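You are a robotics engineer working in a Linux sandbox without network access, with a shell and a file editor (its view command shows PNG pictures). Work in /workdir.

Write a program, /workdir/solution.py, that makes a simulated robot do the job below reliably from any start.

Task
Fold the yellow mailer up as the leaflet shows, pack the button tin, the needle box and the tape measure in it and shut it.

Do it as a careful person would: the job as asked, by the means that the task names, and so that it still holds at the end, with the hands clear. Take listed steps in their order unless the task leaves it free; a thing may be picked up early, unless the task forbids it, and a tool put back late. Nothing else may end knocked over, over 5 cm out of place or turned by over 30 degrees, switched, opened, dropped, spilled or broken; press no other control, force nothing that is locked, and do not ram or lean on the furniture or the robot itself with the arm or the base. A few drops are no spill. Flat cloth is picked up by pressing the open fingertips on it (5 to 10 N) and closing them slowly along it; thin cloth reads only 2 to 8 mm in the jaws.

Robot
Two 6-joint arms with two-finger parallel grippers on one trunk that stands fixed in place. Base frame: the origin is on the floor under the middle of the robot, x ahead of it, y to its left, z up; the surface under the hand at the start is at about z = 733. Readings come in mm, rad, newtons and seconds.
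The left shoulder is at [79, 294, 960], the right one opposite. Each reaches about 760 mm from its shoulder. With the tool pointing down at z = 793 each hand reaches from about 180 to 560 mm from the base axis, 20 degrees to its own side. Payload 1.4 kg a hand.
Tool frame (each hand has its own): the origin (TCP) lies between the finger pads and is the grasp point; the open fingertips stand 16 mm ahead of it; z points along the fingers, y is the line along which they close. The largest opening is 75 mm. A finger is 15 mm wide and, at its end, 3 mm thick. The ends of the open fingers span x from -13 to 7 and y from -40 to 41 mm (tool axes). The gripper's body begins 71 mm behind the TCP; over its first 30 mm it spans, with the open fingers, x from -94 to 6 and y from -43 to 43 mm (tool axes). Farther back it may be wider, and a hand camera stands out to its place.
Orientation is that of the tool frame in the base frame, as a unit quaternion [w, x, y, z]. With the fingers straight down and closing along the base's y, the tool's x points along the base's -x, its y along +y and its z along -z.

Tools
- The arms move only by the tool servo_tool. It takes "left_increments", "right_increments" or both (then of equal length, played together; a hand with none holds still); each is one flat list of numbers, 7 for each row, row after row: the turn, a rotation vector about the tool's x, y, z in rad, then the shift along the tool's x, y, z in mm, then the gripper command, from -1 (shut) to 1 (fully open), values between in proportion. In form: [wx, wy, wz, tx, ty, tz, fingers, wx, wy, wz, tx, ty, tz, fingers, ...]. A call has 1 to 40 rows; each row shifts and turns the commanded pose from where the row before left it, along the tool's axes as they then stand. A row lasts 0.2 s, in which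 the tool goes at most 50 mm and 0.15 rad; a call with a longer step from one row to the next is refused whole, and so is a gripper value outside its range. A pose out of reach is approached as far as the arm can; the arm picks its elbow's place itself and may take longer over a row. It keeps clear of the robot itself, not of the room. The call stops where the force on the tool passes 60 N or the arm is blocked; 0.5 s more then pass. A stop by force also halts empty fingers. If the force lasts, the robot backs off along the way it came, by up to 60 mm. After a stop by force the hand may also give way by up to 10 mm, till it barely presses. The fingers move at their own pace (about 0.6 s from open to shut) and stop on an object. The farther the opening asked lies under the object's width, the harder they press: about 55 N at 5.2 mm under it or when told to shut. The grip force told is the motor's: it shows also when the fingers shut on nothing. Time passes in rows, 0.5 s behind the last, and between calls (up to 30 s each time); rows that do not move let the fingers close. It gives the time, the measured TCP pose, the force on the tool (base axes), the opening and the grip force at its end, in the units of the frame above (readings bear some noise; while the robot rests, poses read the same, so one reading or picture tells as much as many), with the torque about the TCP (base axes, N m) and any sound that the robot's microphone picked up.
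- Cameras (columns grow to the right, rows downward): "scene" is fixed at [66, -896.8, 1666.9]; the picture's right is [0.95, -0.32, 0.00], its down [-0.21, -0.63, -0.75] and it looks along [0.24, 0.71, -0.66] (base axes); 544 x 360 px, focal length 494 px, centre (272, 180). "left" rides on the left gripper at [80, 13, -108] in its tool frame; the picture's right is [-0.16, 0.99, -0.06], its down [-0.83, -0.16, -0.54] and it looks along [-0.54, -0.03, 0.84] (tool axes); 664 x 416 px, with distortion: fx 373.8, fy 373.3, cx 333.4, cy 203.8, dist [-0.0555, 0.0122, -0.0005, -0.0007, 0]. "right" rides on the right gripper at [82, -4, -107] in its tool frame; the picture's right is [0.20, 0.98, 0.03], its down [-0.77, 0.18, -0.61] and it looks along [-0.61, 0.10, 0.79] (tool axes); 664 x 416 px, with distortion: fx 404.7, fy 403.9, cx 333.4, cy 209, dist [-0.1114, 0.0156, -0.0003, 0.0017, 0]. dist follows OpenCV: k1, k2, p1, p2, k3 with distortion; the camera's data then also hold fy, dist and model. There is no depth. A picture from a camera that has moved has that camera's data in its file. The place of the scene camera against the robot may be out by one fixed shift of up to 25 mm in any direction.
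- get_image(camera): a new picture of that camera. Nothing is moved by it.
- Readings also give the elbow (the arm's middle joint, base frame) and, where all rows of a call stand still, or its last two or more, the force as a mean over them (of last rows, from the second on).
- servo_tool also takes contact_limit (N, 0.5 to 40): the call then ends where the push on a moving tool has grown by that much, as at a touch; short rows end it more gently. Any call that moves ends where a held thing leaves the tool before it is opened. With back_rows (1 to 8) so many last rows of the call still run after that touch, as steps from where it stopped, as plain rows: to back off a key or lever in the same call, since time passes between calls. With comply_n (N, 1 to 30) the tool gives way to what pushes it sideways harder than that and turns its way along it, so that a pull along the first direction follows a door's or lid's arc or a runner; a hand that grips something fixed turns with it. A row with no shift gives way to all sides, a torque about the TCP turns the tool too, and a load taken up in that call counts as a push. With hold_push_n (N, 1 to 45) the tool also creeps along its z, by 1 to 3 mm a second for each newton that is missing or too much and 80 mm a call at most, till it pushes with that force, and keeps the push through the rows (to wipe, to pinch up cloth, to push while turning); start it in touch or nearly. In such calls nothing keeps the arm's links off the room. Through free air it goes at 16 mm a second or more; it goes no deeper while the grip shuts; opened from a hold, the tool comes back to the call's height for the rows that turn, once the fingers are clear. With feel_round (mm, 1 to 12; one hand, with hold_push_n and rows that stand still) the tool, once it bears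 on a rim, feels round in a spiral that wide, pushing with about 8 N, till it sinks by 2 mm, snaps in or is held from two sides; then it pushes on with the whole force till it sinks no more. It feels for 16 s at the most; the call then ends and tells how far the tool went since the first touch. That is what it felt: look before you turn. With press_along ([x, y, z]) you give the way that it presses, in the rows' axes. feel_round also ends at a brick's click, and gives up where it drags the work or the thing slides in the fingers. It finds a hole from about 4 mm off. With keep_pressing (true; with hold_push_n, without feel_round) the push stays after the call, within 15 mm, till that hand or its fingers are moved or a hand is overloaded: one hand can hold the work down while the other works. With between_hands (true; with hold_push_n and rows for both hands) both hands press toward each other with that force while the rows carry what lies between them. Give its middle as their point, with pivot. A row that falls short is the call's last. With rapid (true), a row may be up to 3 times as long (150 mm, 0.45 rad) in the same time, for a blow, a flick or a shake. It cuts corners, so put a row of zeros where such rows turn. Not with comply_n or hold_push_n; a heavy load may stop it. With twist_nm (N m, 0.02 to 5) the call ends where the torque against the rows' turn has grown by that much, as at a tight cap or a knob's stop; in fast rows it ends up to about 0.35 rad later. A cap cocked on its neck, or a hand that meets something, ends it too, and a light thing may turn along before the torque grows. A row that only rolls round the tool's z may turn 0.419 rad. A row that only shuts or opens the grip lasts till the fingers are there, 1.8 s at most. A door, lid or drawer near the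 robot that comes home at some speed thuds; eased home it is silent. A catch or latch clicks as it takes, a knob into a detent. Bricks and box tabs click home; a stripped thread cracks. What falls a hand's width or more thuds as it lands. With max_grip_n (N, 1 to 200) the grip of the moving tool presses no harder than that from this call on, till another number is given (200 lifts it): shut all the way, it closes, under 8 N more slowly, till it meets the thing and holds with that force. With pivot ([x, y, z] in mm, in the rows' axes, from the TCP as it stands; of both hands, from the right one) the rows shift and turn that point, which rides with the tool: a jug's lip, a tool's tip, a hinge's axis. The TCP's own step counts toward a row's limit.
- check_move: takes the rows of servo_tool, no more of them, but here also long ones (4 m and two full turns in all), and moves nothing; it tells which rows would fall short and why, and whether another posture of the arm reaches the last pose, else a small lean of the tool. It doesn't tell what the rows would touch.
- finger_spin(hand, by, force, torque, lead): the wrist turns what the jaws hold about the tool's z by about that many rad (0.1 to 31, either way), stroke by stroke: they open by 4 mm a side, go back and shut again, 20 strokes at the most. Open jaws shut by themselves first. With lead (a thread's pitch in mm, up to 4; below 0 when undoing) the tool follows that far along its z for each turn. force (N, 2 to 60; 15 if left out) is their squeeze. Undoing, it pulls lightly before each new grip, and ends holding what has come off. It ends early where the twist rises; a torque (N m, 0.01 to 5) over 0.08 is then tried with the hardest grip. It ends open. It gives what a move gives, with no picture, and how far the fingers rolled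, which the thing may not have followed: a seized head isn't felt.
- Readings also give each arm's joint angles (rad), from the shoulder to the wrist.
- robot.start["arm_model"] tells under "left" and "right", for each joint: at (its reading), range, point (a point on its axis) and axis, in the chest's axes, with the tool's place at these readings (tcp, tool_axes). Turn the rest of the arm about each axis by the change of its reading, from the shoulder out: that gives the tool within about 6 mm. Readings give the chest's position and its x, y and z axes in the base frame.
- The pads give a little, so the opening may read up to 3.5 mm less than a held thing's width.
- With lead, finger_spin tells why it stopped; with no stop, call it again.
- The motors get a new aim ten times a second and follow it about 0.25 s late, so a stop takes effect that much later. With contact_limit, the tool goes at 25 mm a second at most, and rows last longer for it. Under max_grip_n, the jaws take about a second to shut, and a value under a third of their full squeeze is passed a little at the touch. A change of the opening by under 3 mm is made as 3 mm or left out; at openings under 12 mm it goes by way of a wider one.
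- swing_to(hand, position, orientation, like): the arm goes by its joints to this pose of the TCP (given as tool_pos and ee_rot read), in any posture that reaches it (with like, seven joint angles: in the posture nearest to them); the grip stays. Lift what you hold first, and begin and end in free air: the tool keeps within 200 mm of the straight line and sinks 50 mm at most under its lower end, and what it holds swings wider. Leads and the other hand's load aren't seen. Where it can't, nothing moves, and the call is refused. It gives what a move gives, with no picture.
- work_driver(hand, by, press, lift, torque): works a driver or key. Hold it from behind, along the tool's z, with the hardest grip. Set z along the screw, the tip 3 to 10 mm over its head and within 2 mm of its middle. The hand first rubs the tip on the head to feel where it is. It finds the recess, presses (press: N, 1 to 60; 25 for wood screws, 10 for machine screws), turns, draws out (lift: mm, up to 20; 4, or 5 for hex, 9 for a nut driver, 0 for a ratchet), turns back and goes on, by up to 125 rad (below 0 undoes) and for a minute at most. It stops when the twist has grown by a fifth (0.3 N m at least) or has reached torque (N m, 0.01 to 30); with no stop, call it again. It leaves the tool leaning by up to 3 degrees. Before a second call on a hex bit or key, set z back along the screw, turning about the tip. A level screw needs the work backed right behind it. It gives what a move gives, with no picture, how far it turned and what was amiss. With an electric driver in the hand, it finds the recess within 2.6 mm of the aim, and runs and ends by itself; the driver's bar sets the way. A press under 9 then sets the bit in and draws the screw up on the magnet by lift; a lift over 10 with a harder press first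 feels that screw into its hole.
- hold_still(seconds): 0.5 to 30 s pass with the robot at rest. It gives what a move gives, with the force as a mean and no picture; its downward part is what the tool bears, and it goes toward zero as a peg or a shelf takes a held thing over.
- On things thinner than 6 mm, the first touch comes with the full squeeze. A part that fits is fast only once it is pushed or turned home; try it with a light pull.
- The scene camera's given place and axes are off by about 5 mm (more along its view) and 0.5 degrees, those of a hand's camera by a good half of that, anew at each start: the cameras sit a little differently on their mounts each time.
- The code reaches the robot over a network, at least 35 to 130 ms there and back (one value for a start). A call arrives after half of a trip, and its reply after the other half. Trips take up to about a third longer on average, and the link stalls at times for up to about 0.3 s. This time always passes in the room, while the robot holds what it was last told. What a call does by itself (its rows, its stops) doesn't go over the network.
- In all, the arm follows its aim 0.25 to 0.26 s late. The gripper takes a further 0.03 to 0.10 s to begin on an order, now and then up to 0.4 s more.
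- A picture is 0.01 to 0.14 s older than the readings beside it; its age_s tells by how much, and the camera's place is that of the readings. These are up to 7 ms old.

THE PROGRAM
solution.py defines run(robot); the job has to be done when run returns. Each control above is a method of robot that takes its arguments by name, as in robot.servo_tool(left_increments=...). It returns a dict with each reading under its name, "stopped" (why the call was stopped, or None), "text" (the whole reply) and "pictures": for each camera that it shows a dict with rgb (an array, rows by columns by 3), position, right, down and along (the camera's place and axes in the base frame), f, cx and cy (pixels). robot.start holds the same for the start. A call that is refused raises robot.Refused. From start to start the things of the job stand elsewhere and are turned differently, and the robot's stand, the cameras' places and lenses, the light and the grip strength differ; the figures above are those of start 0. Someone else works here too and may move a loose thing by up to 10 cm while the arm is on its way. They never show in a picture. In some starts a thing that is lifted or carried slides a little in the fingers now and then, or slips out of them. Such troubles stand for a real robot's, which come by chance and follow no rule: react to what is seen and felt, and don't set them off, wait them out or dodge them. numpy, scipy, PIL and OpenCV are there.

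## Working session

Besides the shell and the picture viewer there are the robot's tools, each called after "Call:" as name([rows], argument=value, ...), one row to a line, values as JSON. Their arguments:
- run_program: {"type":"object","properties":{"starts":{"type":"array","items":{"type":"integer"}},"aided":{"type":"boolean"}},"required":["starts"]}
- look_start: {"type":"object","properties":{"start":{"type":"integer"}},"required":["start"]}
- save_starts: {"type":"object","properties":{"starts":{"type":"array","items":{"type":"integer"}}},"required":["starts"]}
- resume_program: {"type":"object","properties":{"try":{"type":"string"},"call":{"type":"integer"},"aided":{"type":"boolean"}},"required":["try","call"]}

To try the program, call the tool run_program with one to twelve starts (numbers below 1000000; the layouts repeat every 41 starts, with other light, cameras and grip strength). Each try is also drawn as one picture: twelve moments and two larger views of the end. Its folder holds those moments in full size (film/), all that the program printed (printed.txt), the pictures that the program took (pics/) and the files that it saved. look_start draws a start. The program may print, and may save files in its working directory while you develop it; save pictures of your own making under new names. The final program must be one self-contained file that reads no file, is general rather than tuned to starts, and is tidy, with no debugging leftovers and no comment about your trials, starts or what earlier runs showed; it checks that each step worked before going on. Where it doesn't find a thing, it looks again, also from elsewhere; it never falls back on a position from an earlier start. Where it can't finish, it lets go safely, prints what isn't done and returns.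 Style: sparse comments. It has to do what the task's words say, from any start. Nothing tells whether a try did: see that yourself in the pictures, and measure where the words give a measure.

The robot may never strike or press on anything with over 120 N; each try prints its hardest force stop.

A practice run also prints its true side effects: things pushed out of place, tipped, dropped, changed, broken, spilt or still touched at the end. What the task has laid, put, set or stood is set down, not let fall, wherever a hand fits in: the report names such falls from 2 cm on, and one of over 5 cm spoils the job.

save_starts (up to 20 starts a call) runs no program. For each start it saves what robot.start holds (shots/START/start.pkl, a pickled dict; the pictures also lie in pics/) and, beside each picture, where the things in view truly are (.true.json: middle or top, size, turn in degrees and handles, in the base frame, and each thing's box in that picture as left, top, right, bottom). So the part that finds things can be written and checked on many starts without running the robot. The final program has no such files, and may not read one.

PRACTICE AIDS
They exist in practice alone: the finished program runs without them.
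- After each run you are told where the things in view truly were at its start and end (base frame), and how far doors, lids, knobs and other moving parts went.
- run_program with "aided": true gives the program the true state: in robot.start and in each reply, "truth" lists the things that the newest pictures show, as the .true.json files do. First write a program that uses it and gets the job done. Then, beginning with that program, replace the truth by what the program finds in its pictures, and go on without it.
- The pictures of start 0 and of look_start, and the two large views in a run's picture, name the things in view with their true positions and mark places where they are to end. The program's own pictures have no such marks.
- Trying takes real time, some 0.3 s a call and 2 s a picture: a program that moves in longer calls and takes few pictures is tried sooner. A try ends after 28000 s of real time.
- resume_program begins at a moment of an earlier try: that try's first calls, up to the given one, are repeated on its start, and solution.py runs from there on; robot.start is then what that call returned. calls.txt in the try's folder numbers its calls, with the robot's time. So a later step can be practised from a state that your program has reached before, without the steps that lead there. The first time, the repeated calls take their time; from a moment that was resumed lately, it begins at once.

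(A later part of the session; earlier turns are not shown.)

```bash
cd /workdir && cat src/setup.py src/walls.py
```

```text
MIDDLE = vec(0, 62, 0)
# Inside corners of the blank's outline: where a fingertip is set down, and where it is then aimed.
NOTCHES = {'front': ((170, -76, 0), (149, -60, 0)), 'back': ((170, 76, 0), (149, 60, 0)),
           'wing': ((132, 127, 0), (99, 116, 0)), 'tuck': ((104, 240, 0), (84, 222, 0))}
PAIRS = [('back', 'front'), ('front', 'back'), ('tuck', 'front'), ('front', 'tuck'), ('wing', 'front'), ('front', 'wing'),
         ('wing', 'wing')]


def placed_at(box, middle, yaw):
    x, y, _ = middle - rz(yaw) @ MIDDLE
    return {**box, 'x': x, 'y': y, 'yaw': yaw}


def partway(a, b, t):
    ends = [origin(box) + rz(box['yaw']) @ MIDDLE for box in (a, b)]
    return placed_at(a, ends[0] + t * (ends[1] - ends[0]), a['yaw'] + t * wrap(b['yaw'] - a['yaw']))


def swept(a, b):
    return np.concatenate([carry(frames(partway(a, b, t)), OWNER[::2], EDGE[::2]) for t in np.linspace(0, 1, 30)])


def hover(pose):
    """Where a hand's camera sees well what it would take at this pose."""
    return pose.moved(70 * UP + 65 * unit(pose.R[:, 0] * (1, 1, 0)))


class Setup(Bench):
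    """Finds everything, clears the work place and slides the mailer about."""

    def survey(self):
        for _ in range(3):
            views = self.tour(OVERVIEW + STUDY[::2])
            score, blank = find_blank(views[:2 * len(OVERVIEW)], self.box)
            blank = score > 0.5 and self.sight.study(views, blank)
            if blank:
                self.box = blank
                found = find_things([self.sight.placed(view) for view in views], blank['z'])
                self.things = {name: thing for name, (score, thing) in found.items() if score > 0.45}
                self.table = Table(views, blank, self.things.values())
                if len(self.things) == len(THINGS):
                    return
        raise Trouble('not found: ' + (', '.join(set(THINGS) - set(self.things)) if self.table else 'the mailer'))

    def study(self):
        for _ in range(2):
            blank = self.sight.study(self.tour(STUDY[::-1]), self.box)
            if blank:
                self.box = blank
                return
            self.find_mailer()
        raise Trouble('the pictures of the blank disagree')

    def berth(self, x):
        """The mailer squared up before the robot, as far ahead up to x as there is room for it."""
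        for x in np.arange(x, 300, -5.0):
            goal = {**self.box, 'x': x, 'y': 0.0, 'yaw': -90.0}
            edges = carry(frames(goal), OWNER, EDGE)
            if self.table.room(edges[edges[:, 2] < goal['z'] + 80]) > 24:
                break
        return goal

    def route(self, goal):
        """Places by which the mailer gets to a goal without touching anything fixed."""
        for x in np.arange(goal['x'] + 62, 330, -5.0):
            if self.table.room(vec(x, 0, 0)) > 265:
                break
        stops = [self.box, *(placed_at(goal, vec(x, 0, 0), box['yaw']) for box in (self.box, goal)), goal]
        return stops[next((k for k in (3, 2) if self.passable(stops[k])), 1):]

    def passable(self, goal):
        return self.table.room(swept(self.box, goal)) >= min(18, self.table.room(swept(self.box, self.box)) - 4)

    def track(self, s, points, swings=(0, 60, -70)):
        """Poses that slide the shut fingertips along the table through these points, as far as the arm can."""
        path = []
        for p, step in zip(points, np.diff(points, axis=0, prepend=points[:1])):
            way, home = step / max(np.linalg.norm(step), 1e-3), homeward(s, p)
            poses = (Pose(p + tilt / 10 * UP, stance(home + s * swings[0], home + 180, tilt), 0, 2.2 * (way - UP))
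                     for tilt in range(0, 57, 7))
            pose = next((pose for pose in poses if self.rig.reaches(HAND[s], pose, pose.moved(40 * UP))), None)
            # Friction wedges a fingertip against the table where it is pushed ahead of its arm.
            if not pose or self.table.depth(p) < 8 or UP @ self.rig.give(HAND[s], pose) @ (UP - 1.45 * way) < 0:
                return max(path, self.track(s, points, swings[1:]) if swings[1:] else [], key=len)
            path.append(pose)
        return path

    def push(self, paths):
        self.go({s: [*self.rig.detour(HAND[s], path[0].moved(40 * UP)), path[0].moved(9 * UP)]
                 for s, path in paths.items()})
        self.go({s: path[0].moved(push=-3 * UP) for s, path in paths.items()}, 30, rest=1)
        paths = {s: [pose.moved((self.at(s).p - path[0].p) * UP, push=pose.push) for pose in path]
                 for s, path in paths.items()}
        self.go(paths, 60, rest=1)
        self.go({s: path[-1].moved(push=0.3 * path[-1].push) for s, path in paths.items()}, rest=1)
        self.go({s: [self.at(s).moved(gap=0), self.at(s).moved(40 * UP, 0)] for s in paths})

    def steer(self, goal):
        """Takes the flat blank toward a goal between two fingertips in opposite notches, as far as they can."""
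        stages, best = [self.box] + [partway(self.box, goal, t) for t in np.linspace(0, 1, 13)], [(), ()]
        for pair in PAIRS:
            for k in (1, -1):
                points = {s: np.array([origin(box) + rz(box['yaw']) @ (vec(k * s, 1, 1) * NOTCHES[notch][i > 0])
                                       for i, box in enumerate(stages)]) for s, notch in zip(HAND, pair)}
                apart = np.cumprod((points[-1] - points[1])[:, 1] > 185).sum()
                if apart > len(best):
                    best = max(best, list(zip(*(self.track(s, points[s][:apart]) for s in HAND))), key=len)
        if len(best) > 3:
            self.push(dict(zip(HAND, zip(*best))))
            self.box = stages[len(best) - 1]
        return len(best) > 3

    def shove(self):
        """Pushes the flat blank toward the work place with one hand, from a notch through its middle."""
        M, options = rz(self.box['yaw']), []
        wanted = vec(WORK + 30, 0, self.box['z']) - origin(self.box) - M @ MIDDLE
        for entry, notch in [*NOTCHES.values(), ((0, -130, 0), (0, -108, 0))]:
            for m in (vec(1, 1, 1), vec(-1, 1, 1)):
                way = M @ unit(vec(0, 55, 0) - m * notch)
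                shift, points = way * min(80, way @ wanted), [origin(self.box) + M @ (m * p) for p in (entry, notch)]
                for s in HAND if way @ unit(wanted) > 0.3 else ():
                    path = self.track(s, points + [points[1] + shift])
                    goal = {**self.box, 'x': self.box['x'] + shift[0], 'y': self.box['y'] + shift[1]}
                    if len(path) == 3 and s * points[0][1] < 150 and self.passable(goal):
                        options.append((shift @ wanted - s * points[0][1], s, path, goal))
        if not options:
            raise Trouble('the mailer is out of reach')
        _, s, path, goal = max(options, key=lambda option: option[0])
        self.withdraw(-s)
        self.push({s: path})
        self.box = goal

    def square_up(self):
        for n in range(12):
            goal = self.berth(WORK)
            stops = self.route(goal)
            self.clear(np.concatenate([swept(a, b) for a, b in zip([self.box] + stops, stops)]))
            self.find_mailer()
            if np.linalg.norm(origin(goal) - origin(self.box)) < 9 + n and abs(wrap(self.box['yaw'] + 90)) < 3 + n / 2:
                self.box['yaw'] = wrap(self.box['yaw'] + 90) - 90
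                return
            if not self.steer(self.route(goal)[0]):
                self.shove()
        raise Trouble('the mailer will not slide into place')

    def advance(self, x):
        """Pushes the mailer ahead or back by the edges of its side walls, which still lie flat."""
        for _ in range(3):
            goal = self.berth(x)
            if abs(goal['x'] - self.box['x']) < 10:
                return
            k = np.sign(goal['x'] - self.box['x'])
            self.push({s: self.track(s, [origin(box) + rz(box['yaw']) @ vec(185 * s, -k * y, 0)
                                         for box, y in ((self.box, 75), (goal, 57))]) for s in HAND})
            self.box.update(x=goal['x'], yaw=-90.0)
            self.find_mailer()

    def in_the_way(self, p, sweep):
        return (abs(p[1]) < 365 - 0.8 * max(0, p[0] - 520)
                or np.linalg.norm(sweep[:, :2] - p[:2], axis=1).min() < 65)

    def clear(self, sweep):
        for _ in range(8):
            names = [name for name, thing in self.things.items() if self.in_the_way(thing.p, sweep)]
            if not names:
                return
            self.put_aside(max(names, key=lambda name: abs(self.things[name].p[1])), sweep)
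        raise Trouble('the work place cannot be cleared')

    def grasp_at(self, thing, bearing, tilt, lean=0):
        gap = min(75, 2 * thing.half[1] + 26)
        R = rz(bearing) @ rx(lean) @ stance(0, 180, tilt)
        return Pose(thing.p + (6 + gap / 2 * abs(R[2, 1])) * UP, R, gap)

    def grasps(self, thing, tilts, leans=(0, 12, -12, 22, -22)):
        """The ways to take a thing, best first: side, tilt and pose."""
        others = np.concatenate([t.outline() for t in self.things.values() if t.name != thing.name]
                                + [[t.p] for t in self.things.values() if t.name != thing.name])
        options = []
        for s in HAND:
            home = homeward(s, thing.p)
            for bearing in home + np.arange(-105, 106, 15) if thing.round else (thing.yaw, thing.yaw + 180):
                for rank, tilt in enumerate(tilts):
                    for lean in leans:
                        pose = self.grasp_at(thing, bearing, tilt, lean)
                        near = abs((others - thing.p) @ rz(bearing))[:, :2] - (24, pose.gap / 2 + 12)
                        cost = (abs(wrap(bearing - home)) / 90 + rank + abs(lean) / 3 + s * thing.p[1] / 30
                                + max(0, 8 - near.max(1).min()))
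                        options.append((cost, s, tilt, pose))
        for _, s, tilt, pose in sorted(options, key=lambda option: option[0]):
            if self.rig.reaches(HAND[s], pose, hover(pose)) and all(map(self.spares_mailer, (pose, hover(pose)))):
                yield s, tilt, pose

    def sighted(self, thing, views, z=None):
        masks = [~tones(view, self.box['z']).bare & (view.card == 0) for view in views]
        if z is None:
            near = (np.linalg.norm((GRID - thing.p)[..., :2], axis=2) < 130) & (self.table.distance > 10)
            score, seen = find_things(views, self.box['z'], near)[thing.name]
            guess = seen if score > 0.45 else thing
        else:
            guess = Thing(thing.name, vec(*thing.p[:2], z), thing.yaw)
        seen, share = fit_thing(views, masks, guess)
        return seen if share > 0.85 else None

    def seek(self, name):
        for stops in (OVERVIEW, OVERVIEW[::-1]):
            score, self.things[name] = find_things(self.tour(stops), self.box['z'], self.table.distance > 10)[name]
            if score > 0.45:
                return self.park(*HAND)
        raise Trouble('the %s is not to be found' % name)

    def pick(self, name, plan):
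        """Takes a thing in the way that plan chooses for it as it is last seen; gives that choice."""
        for _ in range(6):
            thing = self.things[name]
            choice = plan(thing)
            if not choice:
                return None
            s, pose = choice[:2]
            self.withdraw(-s)
            self.lift(s)
            self.go({s: self.rig.detour(HAND[s], hover(pose))}, 180)
            seen = self.sighted(thing, self.views(s))
            if not seen:
                self.seek(name)
                continue
            self.things[name], twist = seen, 0 if seen.round else wrap(2 * (seen.yaw - thing.yaw)) / 2
            if np.linalg.norm(seen.p - thing.p) > 10 or abs(twist) > 8:
                continue
            pose = Pose(pose.p + seen.p - thing.p, rz(twist) @ pose.R, pose.gap)
            self.go({s: [pose.moved(36 * UP), pose.moved(6 * UP)]}, 70)
            self.go({s: pose.moved(-4 * UP, push=-5 * UP)}, 30, rest=2)
            # The touch tells the table's height here, and with it a close picture places the thing exactly.
            rise = self.at(s).p[2] + 4 - pose.p[2]
            close = rise < 13 and self.sighted(seen, self.views(s), seen.p[2] + rise)
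            if close and np.linalg.norm((close.p - seen.p)[:2]) < 18:
                self.go({s: pose.moved(close.p - seen.p)}, 40, rest=1)
                self.rig.settle(HAND[s], within=1.5)
                if abs(self.grip(s, force=14) / (2 * seen.half[1]) - 0.97) < 0.2:
                    return choice
            self.grip(s, pose.gap)
            self.lift(s)
        raise Trouble('the %s cannot be picked up' % name)

    def deliver(self, s, name, way, landing):
        """Carries a thing low over the table, then along a way, and sets it down; tells whether it stayed held."""
        self.rig.carried = {HAND[s]: self.at(s).gap}
        try:
            self.go({s: self.aim(s).moved(36 * UP)}, 70)
            level = [pose.moved((way[0].p - pose.p) * UP) for pose in self.rig.detour(HAND[s], way[0])]
            self.go({s: level + way[1:]}, 100)
            self.rig.settle(HAND[s], within=1.5)
            self.go({s: [pose.moved(push=-2 * UP) for pose in landing]}, 30, rest=1)
            return True
        except Trouble as why:
            print('%s: %s' % (name, why))
            self.rig.wait(1)
            if self.rig.holds():
                self.go({s: self.aim(s).moved((landing[0].p - self.aim(s).p) * UP)}, 40, rest=1)
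                self.grip(s, self.at(s).gap + 10)
            return False
        finally:
            self.rig.carried, self.things[name].p = {}, vec(*self.at(s).p[:2], self.box['z'])

    def put_aside(self, name, sweep):
        """Sets a thing down beside the work place, turned so that it is easy to take again."""
        spots = [vec(x, y * s, self.box['z']) for x in range(260, 560, 20) for y in range(385, 560, 20) for s in HAND]
        spots = [p for p in spots if self.table.depth(p) > 70 and self.table.room(p) > 90
                 and np.linalg.norm(sweep[:, :2] - p[:2], axis=1).min() > 80
                 and all(np.linalg.norm(t.p - p) > 100 for t in self.things.values() if t.name != name)]

        def plan(thing):
            for s, tilt, pose in self.grasps(thing, (20, 30, 10, 40, 0, -10)):
                for p in sorted(spots, key=lambda p: np.linalg.norm(p - thing.p) + 2 * abs(p[0] - 400))[:60]:
                    down = self.grasp_at(Thing(name, p), homeward(s, p), tilt).moved(gap=0)
                    if self.rig.reaches(HAND[s], down):
                        return s, pose, down, Thing(name, p, homeward(s, p))

        choice = self.pick(name, plan)
        if not choice:
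            raise Trouble('the %s is out of reach' % name)
        s, pose, down, self.things[name] = choice
        self.deliver(s, name, [down.moved(36 * UP), down.moved(8 * UP)], [down])
        self.grip(s, pose.gap)
        self.go({s: [self.aim(s).moved(36 * UP), hover(self.aim(s))]})
        seen = self.sighted(self.things[name], self.views(s))
        if seen:
            self.things[name] = seen
        else:
            self.seek(name)


class Walls(Setup):
    """Folds the tray. A crease springs back by about a third, so each is bent well past where it is to stand."""

    def hold(self, s, x, y, axes, push=(0, 0, -20)):
        self.lift(s)
        self.go({s: [self.pose(s, (x, y, 93), axes), self.pose(s, (x, y, 11), axes)]})
        self.go({s: [self.pose(s, (x, y, 4), axes, push=force) for force in ((0, 0, 0), push * UP, push)]}, 30)

    def crease_back_ear(self, s):
        ear, upright, most = HAND[s] + ' back ear', (-90, 180, 7), 140

        def rim(x, z, push=(0, 0, 0)):
            return self.pose(s, (x, 81, z), upright, 60, (1, 0, 0), push)

        def prying(a, force):
            (c, n), lift = cs(a), min(a / 25, 1)
            return rim(95 + 54 * c, 1 + 54 * n, (-force * c - lift * n, 0, lift * c - force * n))

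        def face(a, force=0.0):
            c, n = cs(a)
            return self.pose(s, (95 + 36 * c + 1.5 * n, 81, 1.5 + 36 * n - 1.5 * c), upright, 45, (1, 0, 0),
                             (-force * n, 0, force * c))

        self.find_mailer({ear: (0, 120)})
        self.hold(-s, 30, 81, (-90, 180, 35))
        for force in (6, 8, 4.5, 7, 9):
            self.go({s: rim(159, 70)})
            self.look([s], {ear: (0, 120)})
            if self.box[ear] < 25:
                self.go({s: rim(154, 8)})
                self.go({s: [rim(153, 0, (0, 0, -2)), rim(149, 0, (-2, 0, -4)), rim(149, 0, (-force, 0, -4))]}, 25)
                self.go({s: [prying(a, force) for a in np.linspace(0, 30, 5)]}, 50, rest=1)
                self.go({s: [rim(130, 28, (-2, 0, 0)), face(70, 2.2)]}, 50)
            else:
                self.go({s: [rim(159, 28), face(70)]}, 60)
            self.go({s: [face(a, 2.2) for a in np.linspace(90, most, 4)]}, 50)
            self.rig.wait(6)
            self.go({s: [face(110), face(80), face(80).moved(50 * UP), rim(159, 90)]}, 70)
            self.look([s], {ear: (0, 120)})
            if self.box[ear] > 76:
                return self.park(-s)
            if self.box[ear] > 50:
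                most = min(170, most + (86 - self.box[ear]) / 0.7)
        raise Trouble('the %s does not stand up' % ear)

    def take_ear(self, s, r=19, out=None):
        """Pinches a back ear, as a handle for the back wall."""
        def pinch():
            (c, n), t = cs(self.box['back']), out or 24 + self.box['back'] / 9
            return self.pose(s, (95, 59 + r * c - t * n, 1.5 + r * n + t * c), (-90, 90, 3), 30)

        self.go({s: pinch().moved(self.way(s, 0, -self.box['back'] / 3, 60))})
        self.go({s: pinch()})
        if not 0.8 < self.grip(s) < 7:
            raise Trouble('the back ear is not in the fingers')
        return self.aim(s)

    def raise_back(self, s):
        self.find_mailer({'back': (0, 90)})
        self.hold(-s, 15, 8, (0, 175, 33))
        for _ in range(6):
            start = self.box['back']
            if start > 36:
                return self.park(-s)
            pinch = self.take_ear(s)
            self.go({s: [self.swung(pinch, (0, 59, 1.5), rx(a), rx(start + a) @ vec(0, -0.8, 0.5) * min(a / 5, 4))
                         for a in np.linspace(0, 50, 8)]}, 60)
            self.rig.wait(5)
            self.go({s: [self.swung(pinch, (0, 59, 1.5), rx(a)) for a in (35, 17)]}, 60)
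            self.let_go(s)
            self.park(s)
            self.look([s], {'back': (0, 90)})
        raise Trouble('the back wall does not stand up')

    def start_front(self, s):
        """Holds the front wall down and tips the rest up, so that a finger fits under the wall afterwards."""
        for _ in range(3):
            self.find_mailer({'front': (0, 60), 'back': (10, 90)})
            if self.box['front'] > 11:
                return
            self.advance(max(WORK + 30, self.table.front + 110))
            self.hold(-s, 10, -90, (0, 170, 33))
            pinch = self.take_ear(s)
            self.go({s: [self.swung(pinch, (0, -59, 1.5), rx(a), rx(a) @ vec(0, -0.4, 0.9) * min(a / 8, 2.3))
                         for a in np.linspace(0, 50, 8)]}, 70)
            self.rig.wait(5)
            self.go({s: [self.swung(pinch, (0, -59, 1.5), rx(a)) for a in (35, 20)]}, 60)
            self.lift(-s, 70)
            self.go({s: pinch}, 60)
            self.let_go(s)
        raise Trouble('the front wall stays flat')

    def raise_front(self, s):
        def face(a, r=44):
            c, n = cs(a)
            axes = 0, np.interp(a, (50, 110), (90, 115)), 38
            return self.pose(s, (36, -59 - r * c - 4 * n, 1.5 + r * n - 4 * c), axes), self.way(s, 0, n, c)

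        most = 143
        self.find_mailer({'front': (0, 100)})
        for _ in range(4):
            start = self.box['front']
            under = max(8, start - 25)
            self.go({s: [face(under, 62)[0].moved(90 * UP), face(under, 62)[0], face(under + 1, 48)[0]]})
            self.hold(-s, 15, 44, (0, 180, 33), (0, -3, -26))
            self.rig.bear(HAND[s], [face(a) for a in np.linspace(start, most, 8)], 2)
            self.rig.wait(6)
            self.go({s: [face(a)[0] for a in (110, 85, 60)]}, 60)
            self.park(s)
            self.find_mailer({'front': (0, 110), 'back': (10, 90)})
            if self.box['front'] > 76:
                return self.advance(max(WORK, self.table.front + 72))
            if self.box['front'] > 50:
                most = min(152, most + (82 - self.box['front']) / 0.7)
        raise Trouble('the front wall does not stand up')

    def clamp_front(self, s):
        def pinch(z, gap, force=0):
            return self.pose(s, (50 + 0.3 * (z - 25), -60.5, z), (0, 180, 28), gap, push=(0, 0, -force))

        self.lift(s)
        self.go({s: [pinch(100, 44), pinch(25, 44)]})
        if not 0.8 < self.grip(s) < 7:
            raise Trouble('the front wall is not in the fingers')
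        self.go({s: pinch(25, 0, 18)})

    def sweep_front_ear(self, s):
        def face(a, force=0.0):
            c, n = cs(a)
            return self.pose(s, (95 + 27 * c + 7 * n, -59.5 + 27 * n - 7 * c, 36), (np.clip(a - 185, -150, -95), 0, 0),
                             push=(-force * n, force * c, 0))

        ear, most = HAND[s] + ' front ear', 143
        self.find_mailer({'front': (50, 110), ear: (0, 120)})
        self.clamp_front(-s)
        for _ in range(4):
            self.look([s], {'front': (70, 100)})
            start = self.box[ear]
            self.go({s: [face(start - 25).moved(60 * UP), face(start - 25)]})
            self.go({s: [face(a, min((a - start) / 20, 2.5)) for a in np.linspace(start, most, 8)]}, 60)
            self.rig.wait(6)
            self.go({s: [face(110), face(70), face(70).moved(50 * UP)]}, 70)
            self.park(s)
            self.look([s], {ear: (0, 130)})
            if self.box[ear] > 78:
                return self.let_go(-s)
            if self.box[ear] > 50:
                most = min(165, most + (88 - self.box[ear]) / 0.7)
        raise Trouble('the %s does not stay in' % ear)
```

```bash
cd /workdir && cat src/sides.py src/pack.py src/lid.py src/dev2.py
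```

```text
class Sides(Walls):
    """Rolls the side walls over the ears and locks their tabs in the slots."""

    def prop_back(self, s):
        """Holds the back wall upright, and the mailer down, by a back ear."""
        pinch = self.take_ear(s, 25, 27)
        self.go({s: [self.swung(pinch, (0, 59, 1.5), rx(a), (0, 0, -min(2 + a / 3, 9)))
                     for a in np.linspace(0, 91 - self.box['back'], 8)]}, 50)
        self.go({s: self.aim(s).moved(push=-16 * UP)})
        self.box['back'] = 90

    def clamp_side(self, s):
        def pinch(z, gap, force=0):
            return self.pose(s, (95, 0.45 * (25 - z), z), (-90, 90, 26), gap, push=(0, 0, -force))

        self.go({s: [pinch(85, 36), pinch(25, 36)]})
        if not 5 < self.grip(s) < 14:
            raise Trouble('the side wall is not in the fingers')
        self.go({s: pinch(25, 0, 16)})

    def roll_side(self, s):
        def inner(wall, curl, r, tilt, gap, force=0):
            R, t = fold({'right outer': wall, 'right top': 0.75 * curl, 'right inner': 0.25 * curl})['right inner']
            p = R @ vec(160.1 + r, 0, -1.5 - 2.5 * max(0, cs(wall + curl)[1])) + t
            return self.pose(s, p, rx(28) @ stance(-90, 180, tilt), gap, (-1, 0, 0), force * R[:, 2])

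        def outer(wall, r, tilt, gap, push=(0, 0, 0)):
            c, n = cs(wall)
            return self.pose(s, (101 + r * c, 0, r * n), rx(24) @ stance(-90, 180, tilt), gap, (1, 0, 0), push)

        wall, holding = self.box[HAND[s] + ' outer'], self.aim(-s)
        if wall < 22:
            # Tipping the whole blank a little lifts the flat wall's edge over the fingertips.
            self.go({-s: self.swung(holding, (-98 * s, 0, 0), ry(-5 * s), (0, 0, -10))})
            under = inner(3, 0, 40, 40, 0)
            self.go({s: [under.moved(self.way(s, 25, 0, 70)), under.moved(self.way(s, 25, 0, 0)), under]})
            self.go({s: inner(14, 2, 35, 38, 0), -s: holding}, 50)
            self.go({s: [inner(25, 5, 30, 35, 0, 0.5), inner(45, 12, 24, 25, 30, 1), inner(65, 15, 16, 25, 50, 1.4),
                         inner(90, 20, 10, 25, 50, 1.7)]}, 60)
        else:
            self.go({s: [outer(30, 80, 35, 75).moved(self.way(s, 40, 0, 60)), outer(30, 80, 35, 75)]})
            self.go({s: [outer(a, 44, 35, 75, (-a / 40, 0, 0)) for a in (60, 75, 90)]}, 50)
            self.go({s: inner(90, 70, 13, 30, 44)}, 50)
        # A push close to the creases bends the outer one most, and its spring later drives the tabs down.
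        self.rig.bear(HAND[s], [(inner(90, a, 13, 20, 44), self.way(s, *ry(-min(a, 90)) @ vec(-1, 0, 0)))
                                for a in np.linspace(40 if wall < 22 else 90, 125, 6)], 4, 13, 40)
        self.rig.wait(4)
        self.go({s: inner(90, 135, 33, 15, 36, 4)}, 40)
        self.go({s: [outer(90, 20, 6, 34, (2, 0, -4)), outer(90, 9, 0, 33, (2, 0, -3))]}, 40, rest=2)
        self.go({s: outer(90, 9, 0, 16).moved(gap=33)})

    def lock_side(self, s):
        """Squeezes the doubled wall; if its tabs don't click home, strokes it down between light fingers."""
        def pinch(gap, force=0):
            return self.pose(s, (95, -2, 16), (-90, 90, 27), gap, push=(0, 0, -force))

        clicks = self.rig.clicks
        if self.grip(s) > 5 and self.grip(s, 14) and self.rig.clicks == clicks:
            self.go({s: pinch(14)})
            self.grip(s, force=10)
            self.go({s: pinch(0, 22)}, rest=4)
        self.let_go(s, 35)

    def seat_side(self, s):
        def top(z, force=0):
            return self.pose(s, (89.5, -4, z), (-90, 90, 27), push=(0, 0, -force))

        self.go({s: [top(75), top(63)]})
        self.rig.settle(HAND[s])
        self.go({s: [top(59, force) for force in np.repeat((6, 20, 28), 3)] + [top(59), top(90)]})

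    def fold_side(self, s):
        creases = {HAND[s] + part: (0, 90) for part in (' outer', ' top', ' inner')}
        self.find_mailer({'back': (20, 95)})
        if self.box[HAND[-s] + ' outer'] > 80:
            self.clamp_side(-s)
        else:
            self.prop_back(-s)
        clicks, presses = self.rig.clicks, 0
        for _ in range(7):
            self.look([s], creases)
            wall, *curl = (self.box[name] for name in creases)
            if wall > 83 and sum(curl) > 135:
                self.seat_side(s)
                presses += 1
                if self.rig.clicks >= clicks + 2 or presses == 3:
                    self.box.update(dict.fromkeys([*creases, HAND[s] + ' back ear', HAND[s] + ' front ear'], 90))
                    return self.let_go(-s, 36)
            else:
                self.roll_side(s)
                self.lock_side(s)
                presses = 0
            self.park(s)
        raise Trouble('the %s side wall does not lock' % HAND[s])


# Where each thing is set down in the tray, and how far it is then slid toward the middle.
LAYOUT = {'button tin': (50, 19, 0), 'needle box': (-8, 2, 0), 'tape measure': (-57, 19, 10)}


class Pack(Sides):
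    end = 1

    def stowing(self, thing):
        """How to take a thing so that the hand fits into the tray with it."""
        x, y, slide = LAYOUT[thing.name]
        for s, tilt, pose in self.grasps(thing, (20, 30, 10) if thing.round else (30, 38, 20), (0, 12, -12)):
            if thing.name == next(iter(LAYOUT)):
                self.end = s
            # The hand leans away from the upright lid, which would catch the wrist.
            axes, z = (rx(18) @ stance(0, 180, 20), 17) if thing.round else (stance(-90, 90, max(tilt, 30)), 9)
            k = s * self.end
            way = [self.pose(s, p, axes) for p in ((230, -15, 48), (165, -15, 48), (140, -12, 90), (k * x, y - 18, 90),
                                                   (k * x, y - 7, 45), (k * x, y, z), (k * (x + slide), y, z))]
            if self.rig.reaches(HAND[s], *way):
                return s, pose, way

    def in_tray(self, name, views):
        where = (abs((GRID - origin(self.box)) @ rz(self.box['yaw']))[..., :2] < (80, 48)).all(2)
        for other in list(LAYOUT)[:list(LAYOUT).index(name)]:
            where &= self.things[other].distance(GRID) > 8
        score, seen = find_things(views, self.box['z'] + 3, where)[name]
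        if score > 0.35:
            self.things[name] = seen
        return score > 0.35

    def pack(self, name):
        for _ in range(5):
            views = self.find_mailer().views
            if np.linalg.norm(self.things[name].p - origin(self.box)) < 200:
                self.go({1: self.pose(1, (45, -18, 100), (0, 180, 5), 75)})
                if self.in_tray(name, views + self.views(1)):
                    return
                self.park(1)
            choice = self.pick(name, self.stowing)
            if not choice:
                self.put_aside(name, swept(self.box, self.box))
                continue
            s, _, way = choice
            if self.deliver(s, name, way[:-2], way[-2:]):
                self.grip(s, self.at(s).gap + 7)
                self.go({s: [pose.moved(gap=self.aim(s).gap) for pose in way[4:2:-1]]}, 70)
        raise Trouble('the %s is not in the mailer' % name)


FLAPS = {'lid': (-2, 96), 'tuck': (30, 130)}


def spot(panel, p, lid=0, tuck=0, wing=0):
    R, t = fold({'back': 90, 'lid': lid, 'tuck': tuck, 'right wing': wing})[panel]
    return R @ p + t, R


class Lid(Pack):
    """Folds the lid's wings and tuck in, and shuts it. The tuck's spring against the front wall keeps it shut."""

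    def tuck_grip(self, s, tilt, lid, tuck, push=(0, 0, 0), gap=0, out=0):
        p, _ = spot('tuck', vec(58 + 0.77 * out, 248 + 0.64 * out, 0), lid, tuck)
        return self.pose(s, p, rx(lid + tuck) @ stance(0, 180, tilt), gap, push=rx(lid) @ push)

    def take_tuck(self, s, tilt):
        flaps = max(0, self.box['lid']), max(0, self.box['tuck'])
        self.go({s: [self.tuck_grip(s, 53, *flaps, gap=40, out=65), self.tuck_grip(s, tilt, *flaps, gap=40)]})
        if not 0.8 < self.grip(s) < 7:
            raise Trouble('the tuck is not in the fingers')
        self.box['lid'] = 0
        self.go({s: self.tuck_grip(s, tilt, 0, self.box['tuck'], (0, 0, -7))}, 50)

    def fold_wing(self, s):
        def pinch(a, gap=0, out=0):
            p, _ = spot('right wing', vec(113 + out, 192 + 0.8 * out, 0), wing=a)
            return self.pose(s, p, (-a, 180 - a, 52), gap)

        def astride(x, gap, force=0, z=122):
            return self.pose(s, (x, 65, z), (0, 180, 55), gap, (0, 1, 0), (-force, 0, 0))

        def braced(force):
            return self.aim(-s).moved(push=self.way(s, force, 0, -7))

        wing, squeeze = HAND[s] + ' wing', 27
        self.find_mailer({wing: (0, 120), 'lid': (-15, 30)})
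        self.take_tuck(-s, 53)
        for _ in range(4):
            start = self.box[wing]
            if start < 50:
                self.go({s: [pinch(start, 40, 55), pinch(start, 40)]})
                if 0.8 < self.grip(s) < 7:
                    self.go({s: [pinch(a) for a in np.linspace(start, 115, 8)]})
                    self.rig.wait(3)
                    self.go({s: [pinch(a) for a in (100, 85, 70)]})
                    start = 65
                self.let_go(s)
            if start >= 50:
                self.go({s: [astride(150, 40, z=166), astride(118, 39)]})
                self.go({s: [astride(104, 38, 1), astride(92, 37, 3), astride(55, 35, 3), astride(45, squeeze, 1)],
                         -s: [braced(force) for force in (1, 3, 3, 1)]}, 40)
                self.rig.wait(5)
                self.go({s: [astride(48, 48), astride(55, 70), astride(120, 70), astride(150, 70, z=166)],
                         -s: braced(0)}, 70)
            self.park(s)
            self.look([s], {wing: (0, 120)})
            if self.box[wing] > 81:
                return self.let_go(-s)
            if self.box[wing] > 68:
                squeeze = max(14, squeeze - (88 - self.box[wing]))
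        raise Trouble('the %s does not stay in' % wing)

    def crease_tuck(self, s):
        """The hand cannot turn far enough by itself, so the mailer rocks back a little for the rest."""
        def twisted(a, force):
            lean = rx(-max(0, 0.55 * (a - 58)))
            return self.swung(self.tuck_grip(s, 32, 0, a), (0, 60, 0), lean, lean @ (0, force, -7))

        for _ in range(4):
            self.find_mailer({'lid': (-2, 30), 'tuck': (0, 90)})
            if self.box['tuck'] > 48:
                return
            self.take_tuck(s, 32)
            self.go({s: [twisted(a, 1.4 + a / 150) for a in np.linspace(self.box['tuck'] + 15, 98, 7)]}, 50)
            self.rig.wait(8)
            self.go({s: [twisted(80, 1.3), twisted(57, 0)]}, 40)
            self.let_go(s)
            self.box['tuck'] = 55
        raise Trouble('the tuck does not stay folded')

    def flaps(self):
        return vec(self.box['lid'], self.box['tuck'])

    def on_tuck(self, s, angles, off=0):
        p, R = spot('tuck', vec(0, 259, -1.5), *angles)
        axes = stance(-10, np.interp(sum(angles), (90, 150), (160, 120)), 45)
        return self.pose(s, p - R[:, 2] * (off + abs(R[:, 2] @ axes) @ (6, 2.5, 0)), axes)

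    def steer_tuck(self, s, start, goal):
        steps = np.linspace(start, goal, 2 + int(abs((goal - start) / (2.5, 4)).max()))
        self.rig.follow(HAND[s], [self.on_tuck(s, angles) for angles in steps[1:]])
        self.box.update(lid=goal[0], tuck=goal[1])
        return goal

    def astride_hinge(self, s, lid, force=0, off=0):
        """One finger on the lid, the other behind the back wall."""
        c, n = cs(lid)
        return self.pose(s, (-12, 35 + off, 56.5 + (4 + 28 * c) / n + off), (-56, 180, 57), 54, (0, -1, 0),
                         (0, -min(force, 1.5 + force * c), -force * n))

    def leave_hinge(self, s):
        self.go({s: [self.aim(s).moved(self.way(s, *d)) for d in ((0, 0, 0), (0, 12, 20), (140, 5, 70))]})

    def tuck_in(self, s):
        """The other hand steers the tuck behind the front wall; this one helps the lid down and backs the mailer."""
        aim, force = self.flaps(), 6
        near, half = self.on_tuck(-s, aim, 18), max(41, aim[0] + 3)
        self.go({-s: [*self.rig.detour(HAND[-s], near.moved(self.way(-s, 120, 0, 10))), near]})
        self.go({-s: self.on_tuck(-s, aim, 4)}, 60)
        self.rig.settle(HAND[-s])
        for lid, tuck in (aim + (7, 12), (aim[0] + 14, 91), (half, 92)):
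            aim = self.steer_tuck(-s, aim, vec(min(lid, half), tuck))
        near = self.astride_hinge(s, half, off=14)
        self.go({s: [*self.rig.detour(HAND[s], near.moved(self.way(s, 135, -10, 10))), near]})
        self.go({s: self.astride_hinge(s, half, off=4)}, 50)
        self.rig.settle(HAND[s])
        lid = half - 4
        for _ in range(12):
            goal = vec(np.clip(lid + 6, aim[0], 73), 115)
            self.go({s: self.astride_hinge(s, goal[0], force)}, 30)
            aim = self.steer_tuck(-s, aim, goal)
            self.look(HAND, {'lid': (aim[0] - 15, 92), 'tuck': (55, 130)})
            lid, tuck = self.flaps()
            if lid > 69.5 or tuck < 85:
                break
            force = min(force + np.clip((aim[0] - lid) / 2, 0, 2), 22)
        inside = lid > 68 and tuck > 88
        if inside:
            self.go({s: self.astride_hinge(s, 76, force + 3)}, 30)
        self.go({-s: self.at(-s).moved(gap=0)}, 30, rest=1)
        self.go({-s: self.aim(-s).moved(-35 * self.aim(-s).R[:, 2])}, 40)
        return inside

    def press_lid(self, s):
        def top(y, z, force=0):
            return self.pose(s, (20, y, z), (-10, 150, 36), push=(0, 0, -force))

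        self.go({s: [top(-85, 115), top(-34, 115)]})
        self.go({s: [top(-34, 80, 2), top(-34, 62, 4), top(-34, 60, 14)]}, 40, rest=3)
        if self.aim(-s).push.any():
            self.leave_hinge(-s)
        self.rig.wait(6)
        self.go({s: [top(-34, 62), top(-34, 110)]}, 60)
        self.box.update(lid=90, tuck=90)

    def lid_is_down(self):
        """Looks along the top of the mailer from both sides."""
        self.go({s: self.rig.detour(HAND[s], self.pose(s, (125, -25, 85), (0, 180, 50), 75)) for s in HAND})
        self.look(HAND, FLAPS)
        self.park(*HAND)
        return self.box['lid'] > 87

    def shut(self, s):
        for _ in range(5):
            self.find_mailer(FLAPS)
            if self.box['lid'] < 66 and not self.tuck_in(s):
                self.leave_hinge(s)
                continue
            self.press_lid(-s)
            self.find_mailer(FLAPS)
            if self.box['lid'] > 80 and self.lid_is_down():
                return
        raise Trouble('the lid does not stay shut')


import pickle,os,sys,io,traceback,time
np.set_printoptions(precision=1,suppress=True,linewidth=200)
NAME={k:'yellow mailer '+{'front':'front wall','back':'back wall','tuck':'tuck flap'}.get(k,k.replace('outer','outer wall').replace('inner','inner wall').replace('top','wall top').replace('wing','lid wing')) for k in CREASES}
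SHORT=lambda k:''.join({'left':'L','right':'R','front':'f','back':'b','ear':'E','outer':'o','inner':'i','top':'t','wing':'W'}.get(w,w) for w in k.split())
I=lambda v:'('+','.join('%d'%round(x) for x in v)+')'
LOG=open('log.txt','w',1)
def log(*a): print(*a,file=LOG)
class Spy:
    def __init__(s,robot): s.r=robot;s.n=0;s.start=robot.start;s.Refused=robot.Refused;s.T={};s.told={};s.off=None;s.t=0
    def __getattr__(s,k):
        def f(**kw):
            s.n+=1;r=getattr(s.r,k)(**kw);s.t=r.get('t',s.t)
            if k=='get_image': s.T.update({t['name']:t for t in r.get('truth') or []})
            else:
                notes=[l for l in r['text'].split('\n') if l and not l.startswith(('left_','right_','left joints','right joints','chest','t:','truth'))]
                if notes: log('  !',s.n,str(notes)[:250])
            return r
        return f
def dump(o,f):
    class P(pickle.Pickler):
        def persistent_id(s,x): return 'robot' if isinstance(x,Spy) else x.__name__ if isinstance(x,type) and globals().get(x.__name__) is x else None
    with open(f,'wb') as h: P(h).dump(o)
def undump(f,spy):
    class U(pickle.Unpickler):
        def persistent_load(s,x): return spy if x=='robot' else globals()[x]
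    return U(open(f,'rb')).load()
def tell(j,tag,est=()):
    spy=j.rig.robot;T=spy.T;m=T.get('yellow mailer');o=[]
    for k in CREASES:
        a=T.get(NAME[k],{}).get('now')
        if k in est: o.append('%s=%s~%.0f'%(SHORT(k),'' if a is None else '%.0f'%a,j.box[k]));spy.told[k]=a or 0
        elif a is not None and abs(a-spy.told.get(k,0))>1.9: o.append('%s=%.0f'%(SHORT(k),a));spy.told[k]=a
    b=vec(*(j.box[k] for k in PLACE));o.append('box'+I(b))
    if m:
        e=b-(*m['centre'][:2],m['yaw']);e[2]=wrap(e[2])
        if tag in('survey','study'): spy.off=e
        o.append('err'+I(e-(0 if spy.off is None else spy.off))+(' tilt%d'%m['tilt'] if m['tilt'] else ''))
    for s,h in HAND.items():
        e=(j.at(s).p-j.aim(s).p)@rz(j.box['yaw'])
        if np.linalg.norm(e)>3.5 or j.aim(s).push.any(): o.append('%s e%s P%s g%.0f'%(h[0],I(e),I(j.aim(s).push@rz(j.box['yaw'])),j.at(s).gap))
    log('%4d %4ds %s:'%(spy.n,spy.t,tag),*o)
def peek(j,tag,*cams):
    if j.rig.robot.T:
        for c in cams or('scene',): j.rig.robot.get_image(camera=c)
        tell(j,tag)
look0,go0,sighted0,bear0=Bench.look,Bench.go,Setup.sighted,Rig.bear
def look(j,sides,ranges={},**k):
    tag=sys._getframe(1).f_code.co_name;before=dict(j.box);views0=j.views;got=[]
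    j.views=lambda *s:got.extend(views0(*s)) or got[-len(s):]
    try: fit=look0(j,sides,ranges,**k);tag+=' %d %.2f'%(fit.met,fit.share);return fit
    except Trouble: tag+=' FAILED';raise
    finally:
        del j.views;tell(j,tag,ranges)
        dump(dict(before=before,after=dict(j.box),ranges=ranges,T=j.rig.robot.T,off=j.rig.robot.off,tints=j.sight.tints,views=[dict(hand=v.hand,p=v.p,R=v.R,f=v.f,c=v.c,dist=v.dist,free=np.packbits(v.free>0)) for v in got]),'look%04d.pkl'%j.rig.robot.n)
def go(j,*a,**k):
    f=sys._getframe(1);go0(j,*a,**k)
    if f.f_code.co_name in TRACE: peek(j,'  %s+%d'%(f.f_code.co_name,f.f_lineno-f.f_code.co_firstlineno),*CAMS)
def sighted(j,thing,*a):
    r=sighted0(j,thing,*a);t=j.rig.robot.T.get(thing.name);log('%4d  '%j.rig.robot.n,thing.name,I(thing.p),'seen',r and I([*r.p,r.yaw]),t and 'true'+I([*(t['centre']+j.rig.robot.off*(1,1,0)),t['yaw'],t['tilt']]))
    v=a[0][0];im=v.rgb[:,:,::-1].copy();U=lambda X:np.round(v.project(np.array(X))[0]).astype('i4');o=(r or thing).outline();P=j.rig.at(v.hand)
    for z in(0,thing.height): cv2.polylines(im,[U(o+z*UP)],True,(0,255,0) if r else (0,0,255))
    for y in(-.5,.5): cv2.polylines(im,[U([P.p+P.R@(x,y*P.gap,z) for x,z in((6,-30),(6,0),(-6,0),(-31,-30))])],False,(0,255,255))
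    cv2.imwrite('s%04d.png'%j.rig.robot.n,im);return r
def bear(g,*a,**k):
    r=bear0(g,*a,**k);log('      bear %.1f'%r);return r
Bench.look,Bench.go,Setup.sighted,Rig.bear=look,go,sighted,bear
play0=Rig.go
def rgo(g,ways,*a,**k):
    play0(g,ways,*a,**k)
    if sys._getframe(1).f_code.co_name in TRACE:
        x=''
        if g.robot.T and sys._getframe(1).f_code.co_name=='follow':
            g.nf=getattr(g,'nf',0)+1
            if g.nf%3: return
            h=list(ways)[-1];g.robot.get_image(camera='scene');b=sys._getframe(2).f_locals['self'].box;A=[g.robot.T[NAME[k]]['now'] for k in('lid','tuck')];p,R=spot('tuck',vec(0,228.7,0),*A);m=g.robot.T['yellow mailer']
            x='L%.0f T%.0f r'%tuple(A)+I((((g.at(h).p-origin(b))@rz(b['yaw'])-p)@R)[1:])+I([*m['centre'][:2],m['yaw'],m['tilt']])
        log('   ',g.robot.n,*['e'+I((g.at(h).p-g.aim[h].p)@rz(-90))+'P'+I(g.aim[h].push@rz(-90)) for h in ways],x)
Rig.go=rgo
print0=print
def print(*a,**k): print0(*a,**k) if 'file' in k else print0('  >>',*a,file=LOG)
def run(robot):
    spy=Spy(robot);start=os.getcwd().split('start')[-1].split('_')[0];done=0;t0=time.time()
    key=lambda r:np.r_[r['left_tool_pos'],r['right_tool_pos'],r['t']]
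    if robot.start['t']>0:
        f=min(('/workdir/ck2/'+k for k in os.listdir('/workdir/ck2') if k.split('_')[0]==start),key=lambda k:abs(np.array(k[:-4].split('_')[1:],float)-key(robot.start)).sum())
        j,done,d=undump(f,spy);spy.__dict__.update(d);log('resumed',f,key(robot.start))
    else: j=Job(spy)
    try:
        for i,(_,step,*args) in enumerate(j.steps()):
            if i<done: continue
            name=step.__name__;assert j.perform(step,*args)
            j.rig.wait(.5);tell(j,name);log('CK',i,name,*args,'call',spy.n);os.makedirs('/workdir/ck2',exist_ok=True)
            dump((j,i+1,{k:spy.__dict__[k] for k in('n','T','told','off')}),'/workdir/ck2/%s_%s.pkl'%(start,'_'.join('%.1f'%x for x in key(j.rig.last))))
            if i==STOP: break
    except Exception: log(traceback.format_exc()[-700:]);peek(j,'end','left','right','scene')
    log('real %ds'%(time.time()-t0))
```

```bash
cd /workdir && grep -v "stops so far" runs/094_start0*/log.txt | cut -c1-200 | sed -n '1,200p' | tail -50
```

```text
 370  563s sweep_front_ear: box(397,-3,-90) err(1,0,1) r e(4,1,2) P(0,0,0) g30 l e(-3,-2,-1) P(0,0,0) g75
CK 9 sweep_front_ear -1 call 370
 375  569s find_mailer 881 0.85: f=82 b=38~39 box(397,-4,-90) err(1,0,0) r e(0,2,5) P(0,0,0) g75 l e(-3,-2,-1) P(0,0,0) g75
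 382  580s fold_side 377 0.78: b=91 Ro=0~-0 Rt=-0~-1 Ri=0~-1 box(398,-4,-90) err(0,-1,0) r e(0,2,5) P(0,0,0) g75 l e(-2,1,-1) P(0,0,-16) g2
      bear 0.0
 407  626s fold_side 388 0.78: Ro=0~2 Rt=-0~73 Ri=4~26 box(398,1,-90) err(2,1,0) tilt1 l e(-1,2,0) P(0,0,-16) g2
      bear 0.4
 432  666s fold_side 422 0.79: Ro=0~-1 Rt=-0~74 Ri=4~25 box(401,1,-89) err(2,3,0) tilt1 l e(-1,3,-1) P(0,0,-16) g2
      bear 0.0
 453  697s fold_side 412 0.80: Ro=0~-0 Rt=-0~74 Ri=3~20 box(400,1,-89) err(1,2,0) l e(-1,1,-1) P(0,0,-16) g2
      bear 0.0
 474  728s fold_side 367 0.72: Ro=0~1 Rt=-0~79 Ri=2~6 box(399,0,-88) err(2,1,0) l e(-2,0,-1) P(0,0,-16) g2
      bear 0.0
 495  760s fold_side 365 0.77: f=79 Ro=0~-0 Rt=-0~80 Ri=2~0 box(398,-1,-88) err(2,0,-1) r e(1,1,4) P(0,0,0) g75 l e(-3,-1,-1) P(0,0,-16) g2
      bear 0.4
 520  802s fold_side 414 0.76: Ro=0~-2 Rt=-0~91 Ri=4~9 LfE=87 box(402,-1,-88) err(2,2,0) tilt1 r e(0,2,3) P(0,0,0) g75 l e(-1,2,-1) P(0,0,-16) g2
      bear 0.0
  >> trouble: the right side wall does not lock
 554  849s find_mailer 798 0.77: b=92~47 Ro=-2 Rt=82 RbE=88 RfE=88 LbE=86 box(398,-3,-88) err(0,2,0) tilt1 r e(3,-2,-2) P(0,0,0) g75
 561  858s fold_side 367 0.71: Ro=-2~-5 Rt=82~88 Ri=2~88 LbE=90 box(398,2,-87) err(1,2,0) tilt1 r e(3,-2,-2) P(0,0,0) g75 l e(0,3,1) P(0,0,-16) g2
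      bear 0.0
 590  910s fold_side 368 0.69: Ro=-2~17 Rt=82~10 Ri=4~71 box(402,0,-87) err(2,1,0) r e(0,1,4) P(0,0,0) g75 l e(1,4,1) P(0,0,-16) g2
      bear 0.5
  ! 603 ['stopped in row 6 (right hand): the held thing left the tool; the commanded pose is now the measured one']
 616  967s fold_side 353 0.67: Ro=-2~17 Rt=82~19 Ri=4~65 RfE=91 box(402,-1,-86) err(2,0,0) r e(3,-1,1) P(0,0,0) g75 l e(0,1,0) P(0,0,-16) g2
  >> trouble: a move was cut short: stopped in row 11 (right hand): the force on the tool passed its limit at 60 N (the readings are from after the stop); the commanded pose is now the measured one
 634  993s find_mailer 696 0.73: b=91~48 Rt=96 LbE=84 box(396,1,-81) err(0,3,1) tilt1 r e(1,2,-5) P(0,0,0) g75 l e(-2,1,-5) P(0,0,0) g75
 641 1003s fold_side 304 0.70: Ro=-2~-1 Rt=96~82 Ri=4~21 LbE=89 box(386,6,-81) err(1,2,0) r e(1,2,-5) P(0,0,0) g75 l e(-3,-12,-11) P(0,0,-16) g2
      bear 0.0
 670 1056s fold_side 317 0.70: Ro=-2~-1 Rt=96~82 Ri=4~21 RfE=92 box(387,7,-80) err(1,2,0) l e(-6,-13,-11) P(0,0,-16) g2
      bear 0.0
 696 1107s fold_side 315 0.69: Ro=-2~-1 Rt=96~82 Ri=4~21 box(387,7,-80) err(2,1,0) l e(-6,-13,-11) P(0,0,-16) g2
      bear 0.0
 725 1160s fold_side 340 0.71: Ro=-2~-1 Rt=96~92 Ri=4~10 box(390,6,-80) err(2,1,0) r e(1,4,-2) P(0,0,0) g75 l e(-4,-11,-12) P(0,0,-16) g2
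      bear 0.0
 755 1217s fold_side 364 0.75: Ro=-2~-1 Rt=96~91 Ri=4~11 LbE=87 box(389,2,-78) err(1,1,0) l e(-2,-15,-12) P(0,0,-16) g2
      bear 0.0
 784 1270s fold_side 308 0.64: Ro=-2~2 Rt=96~90 Ri=4~50 box(390,3,-78) err(1,2,0) l e(-3,-15,-13) P(0,0,-16) g2
      bear 0.0
 809 1306s fold_side 315 0.66: Ro=-2~1 Rt=96~91 Ri=4~48 box(386,1,-78) err(1,1,0) l e(-1,-17,-13) P(0,0,-16) g2
      bear 0.0
  >> trouble: the right side wall does not lock
Traceback (most recent call last):
  File "solution.py", line 1888, in run
    name=step.__name__;assert j.perform(step,*args)
                              ~~~~~~~~~^^^^^^^^^^^^
AssertionError

 846 1355s end: Rt=119 Ri=60 RfE=94 LbE=84 LfE=85 box(386,1,-78) err(3,4,-1) r e(2,-5,-4) P(0,0,0) g75
real 2328s
```

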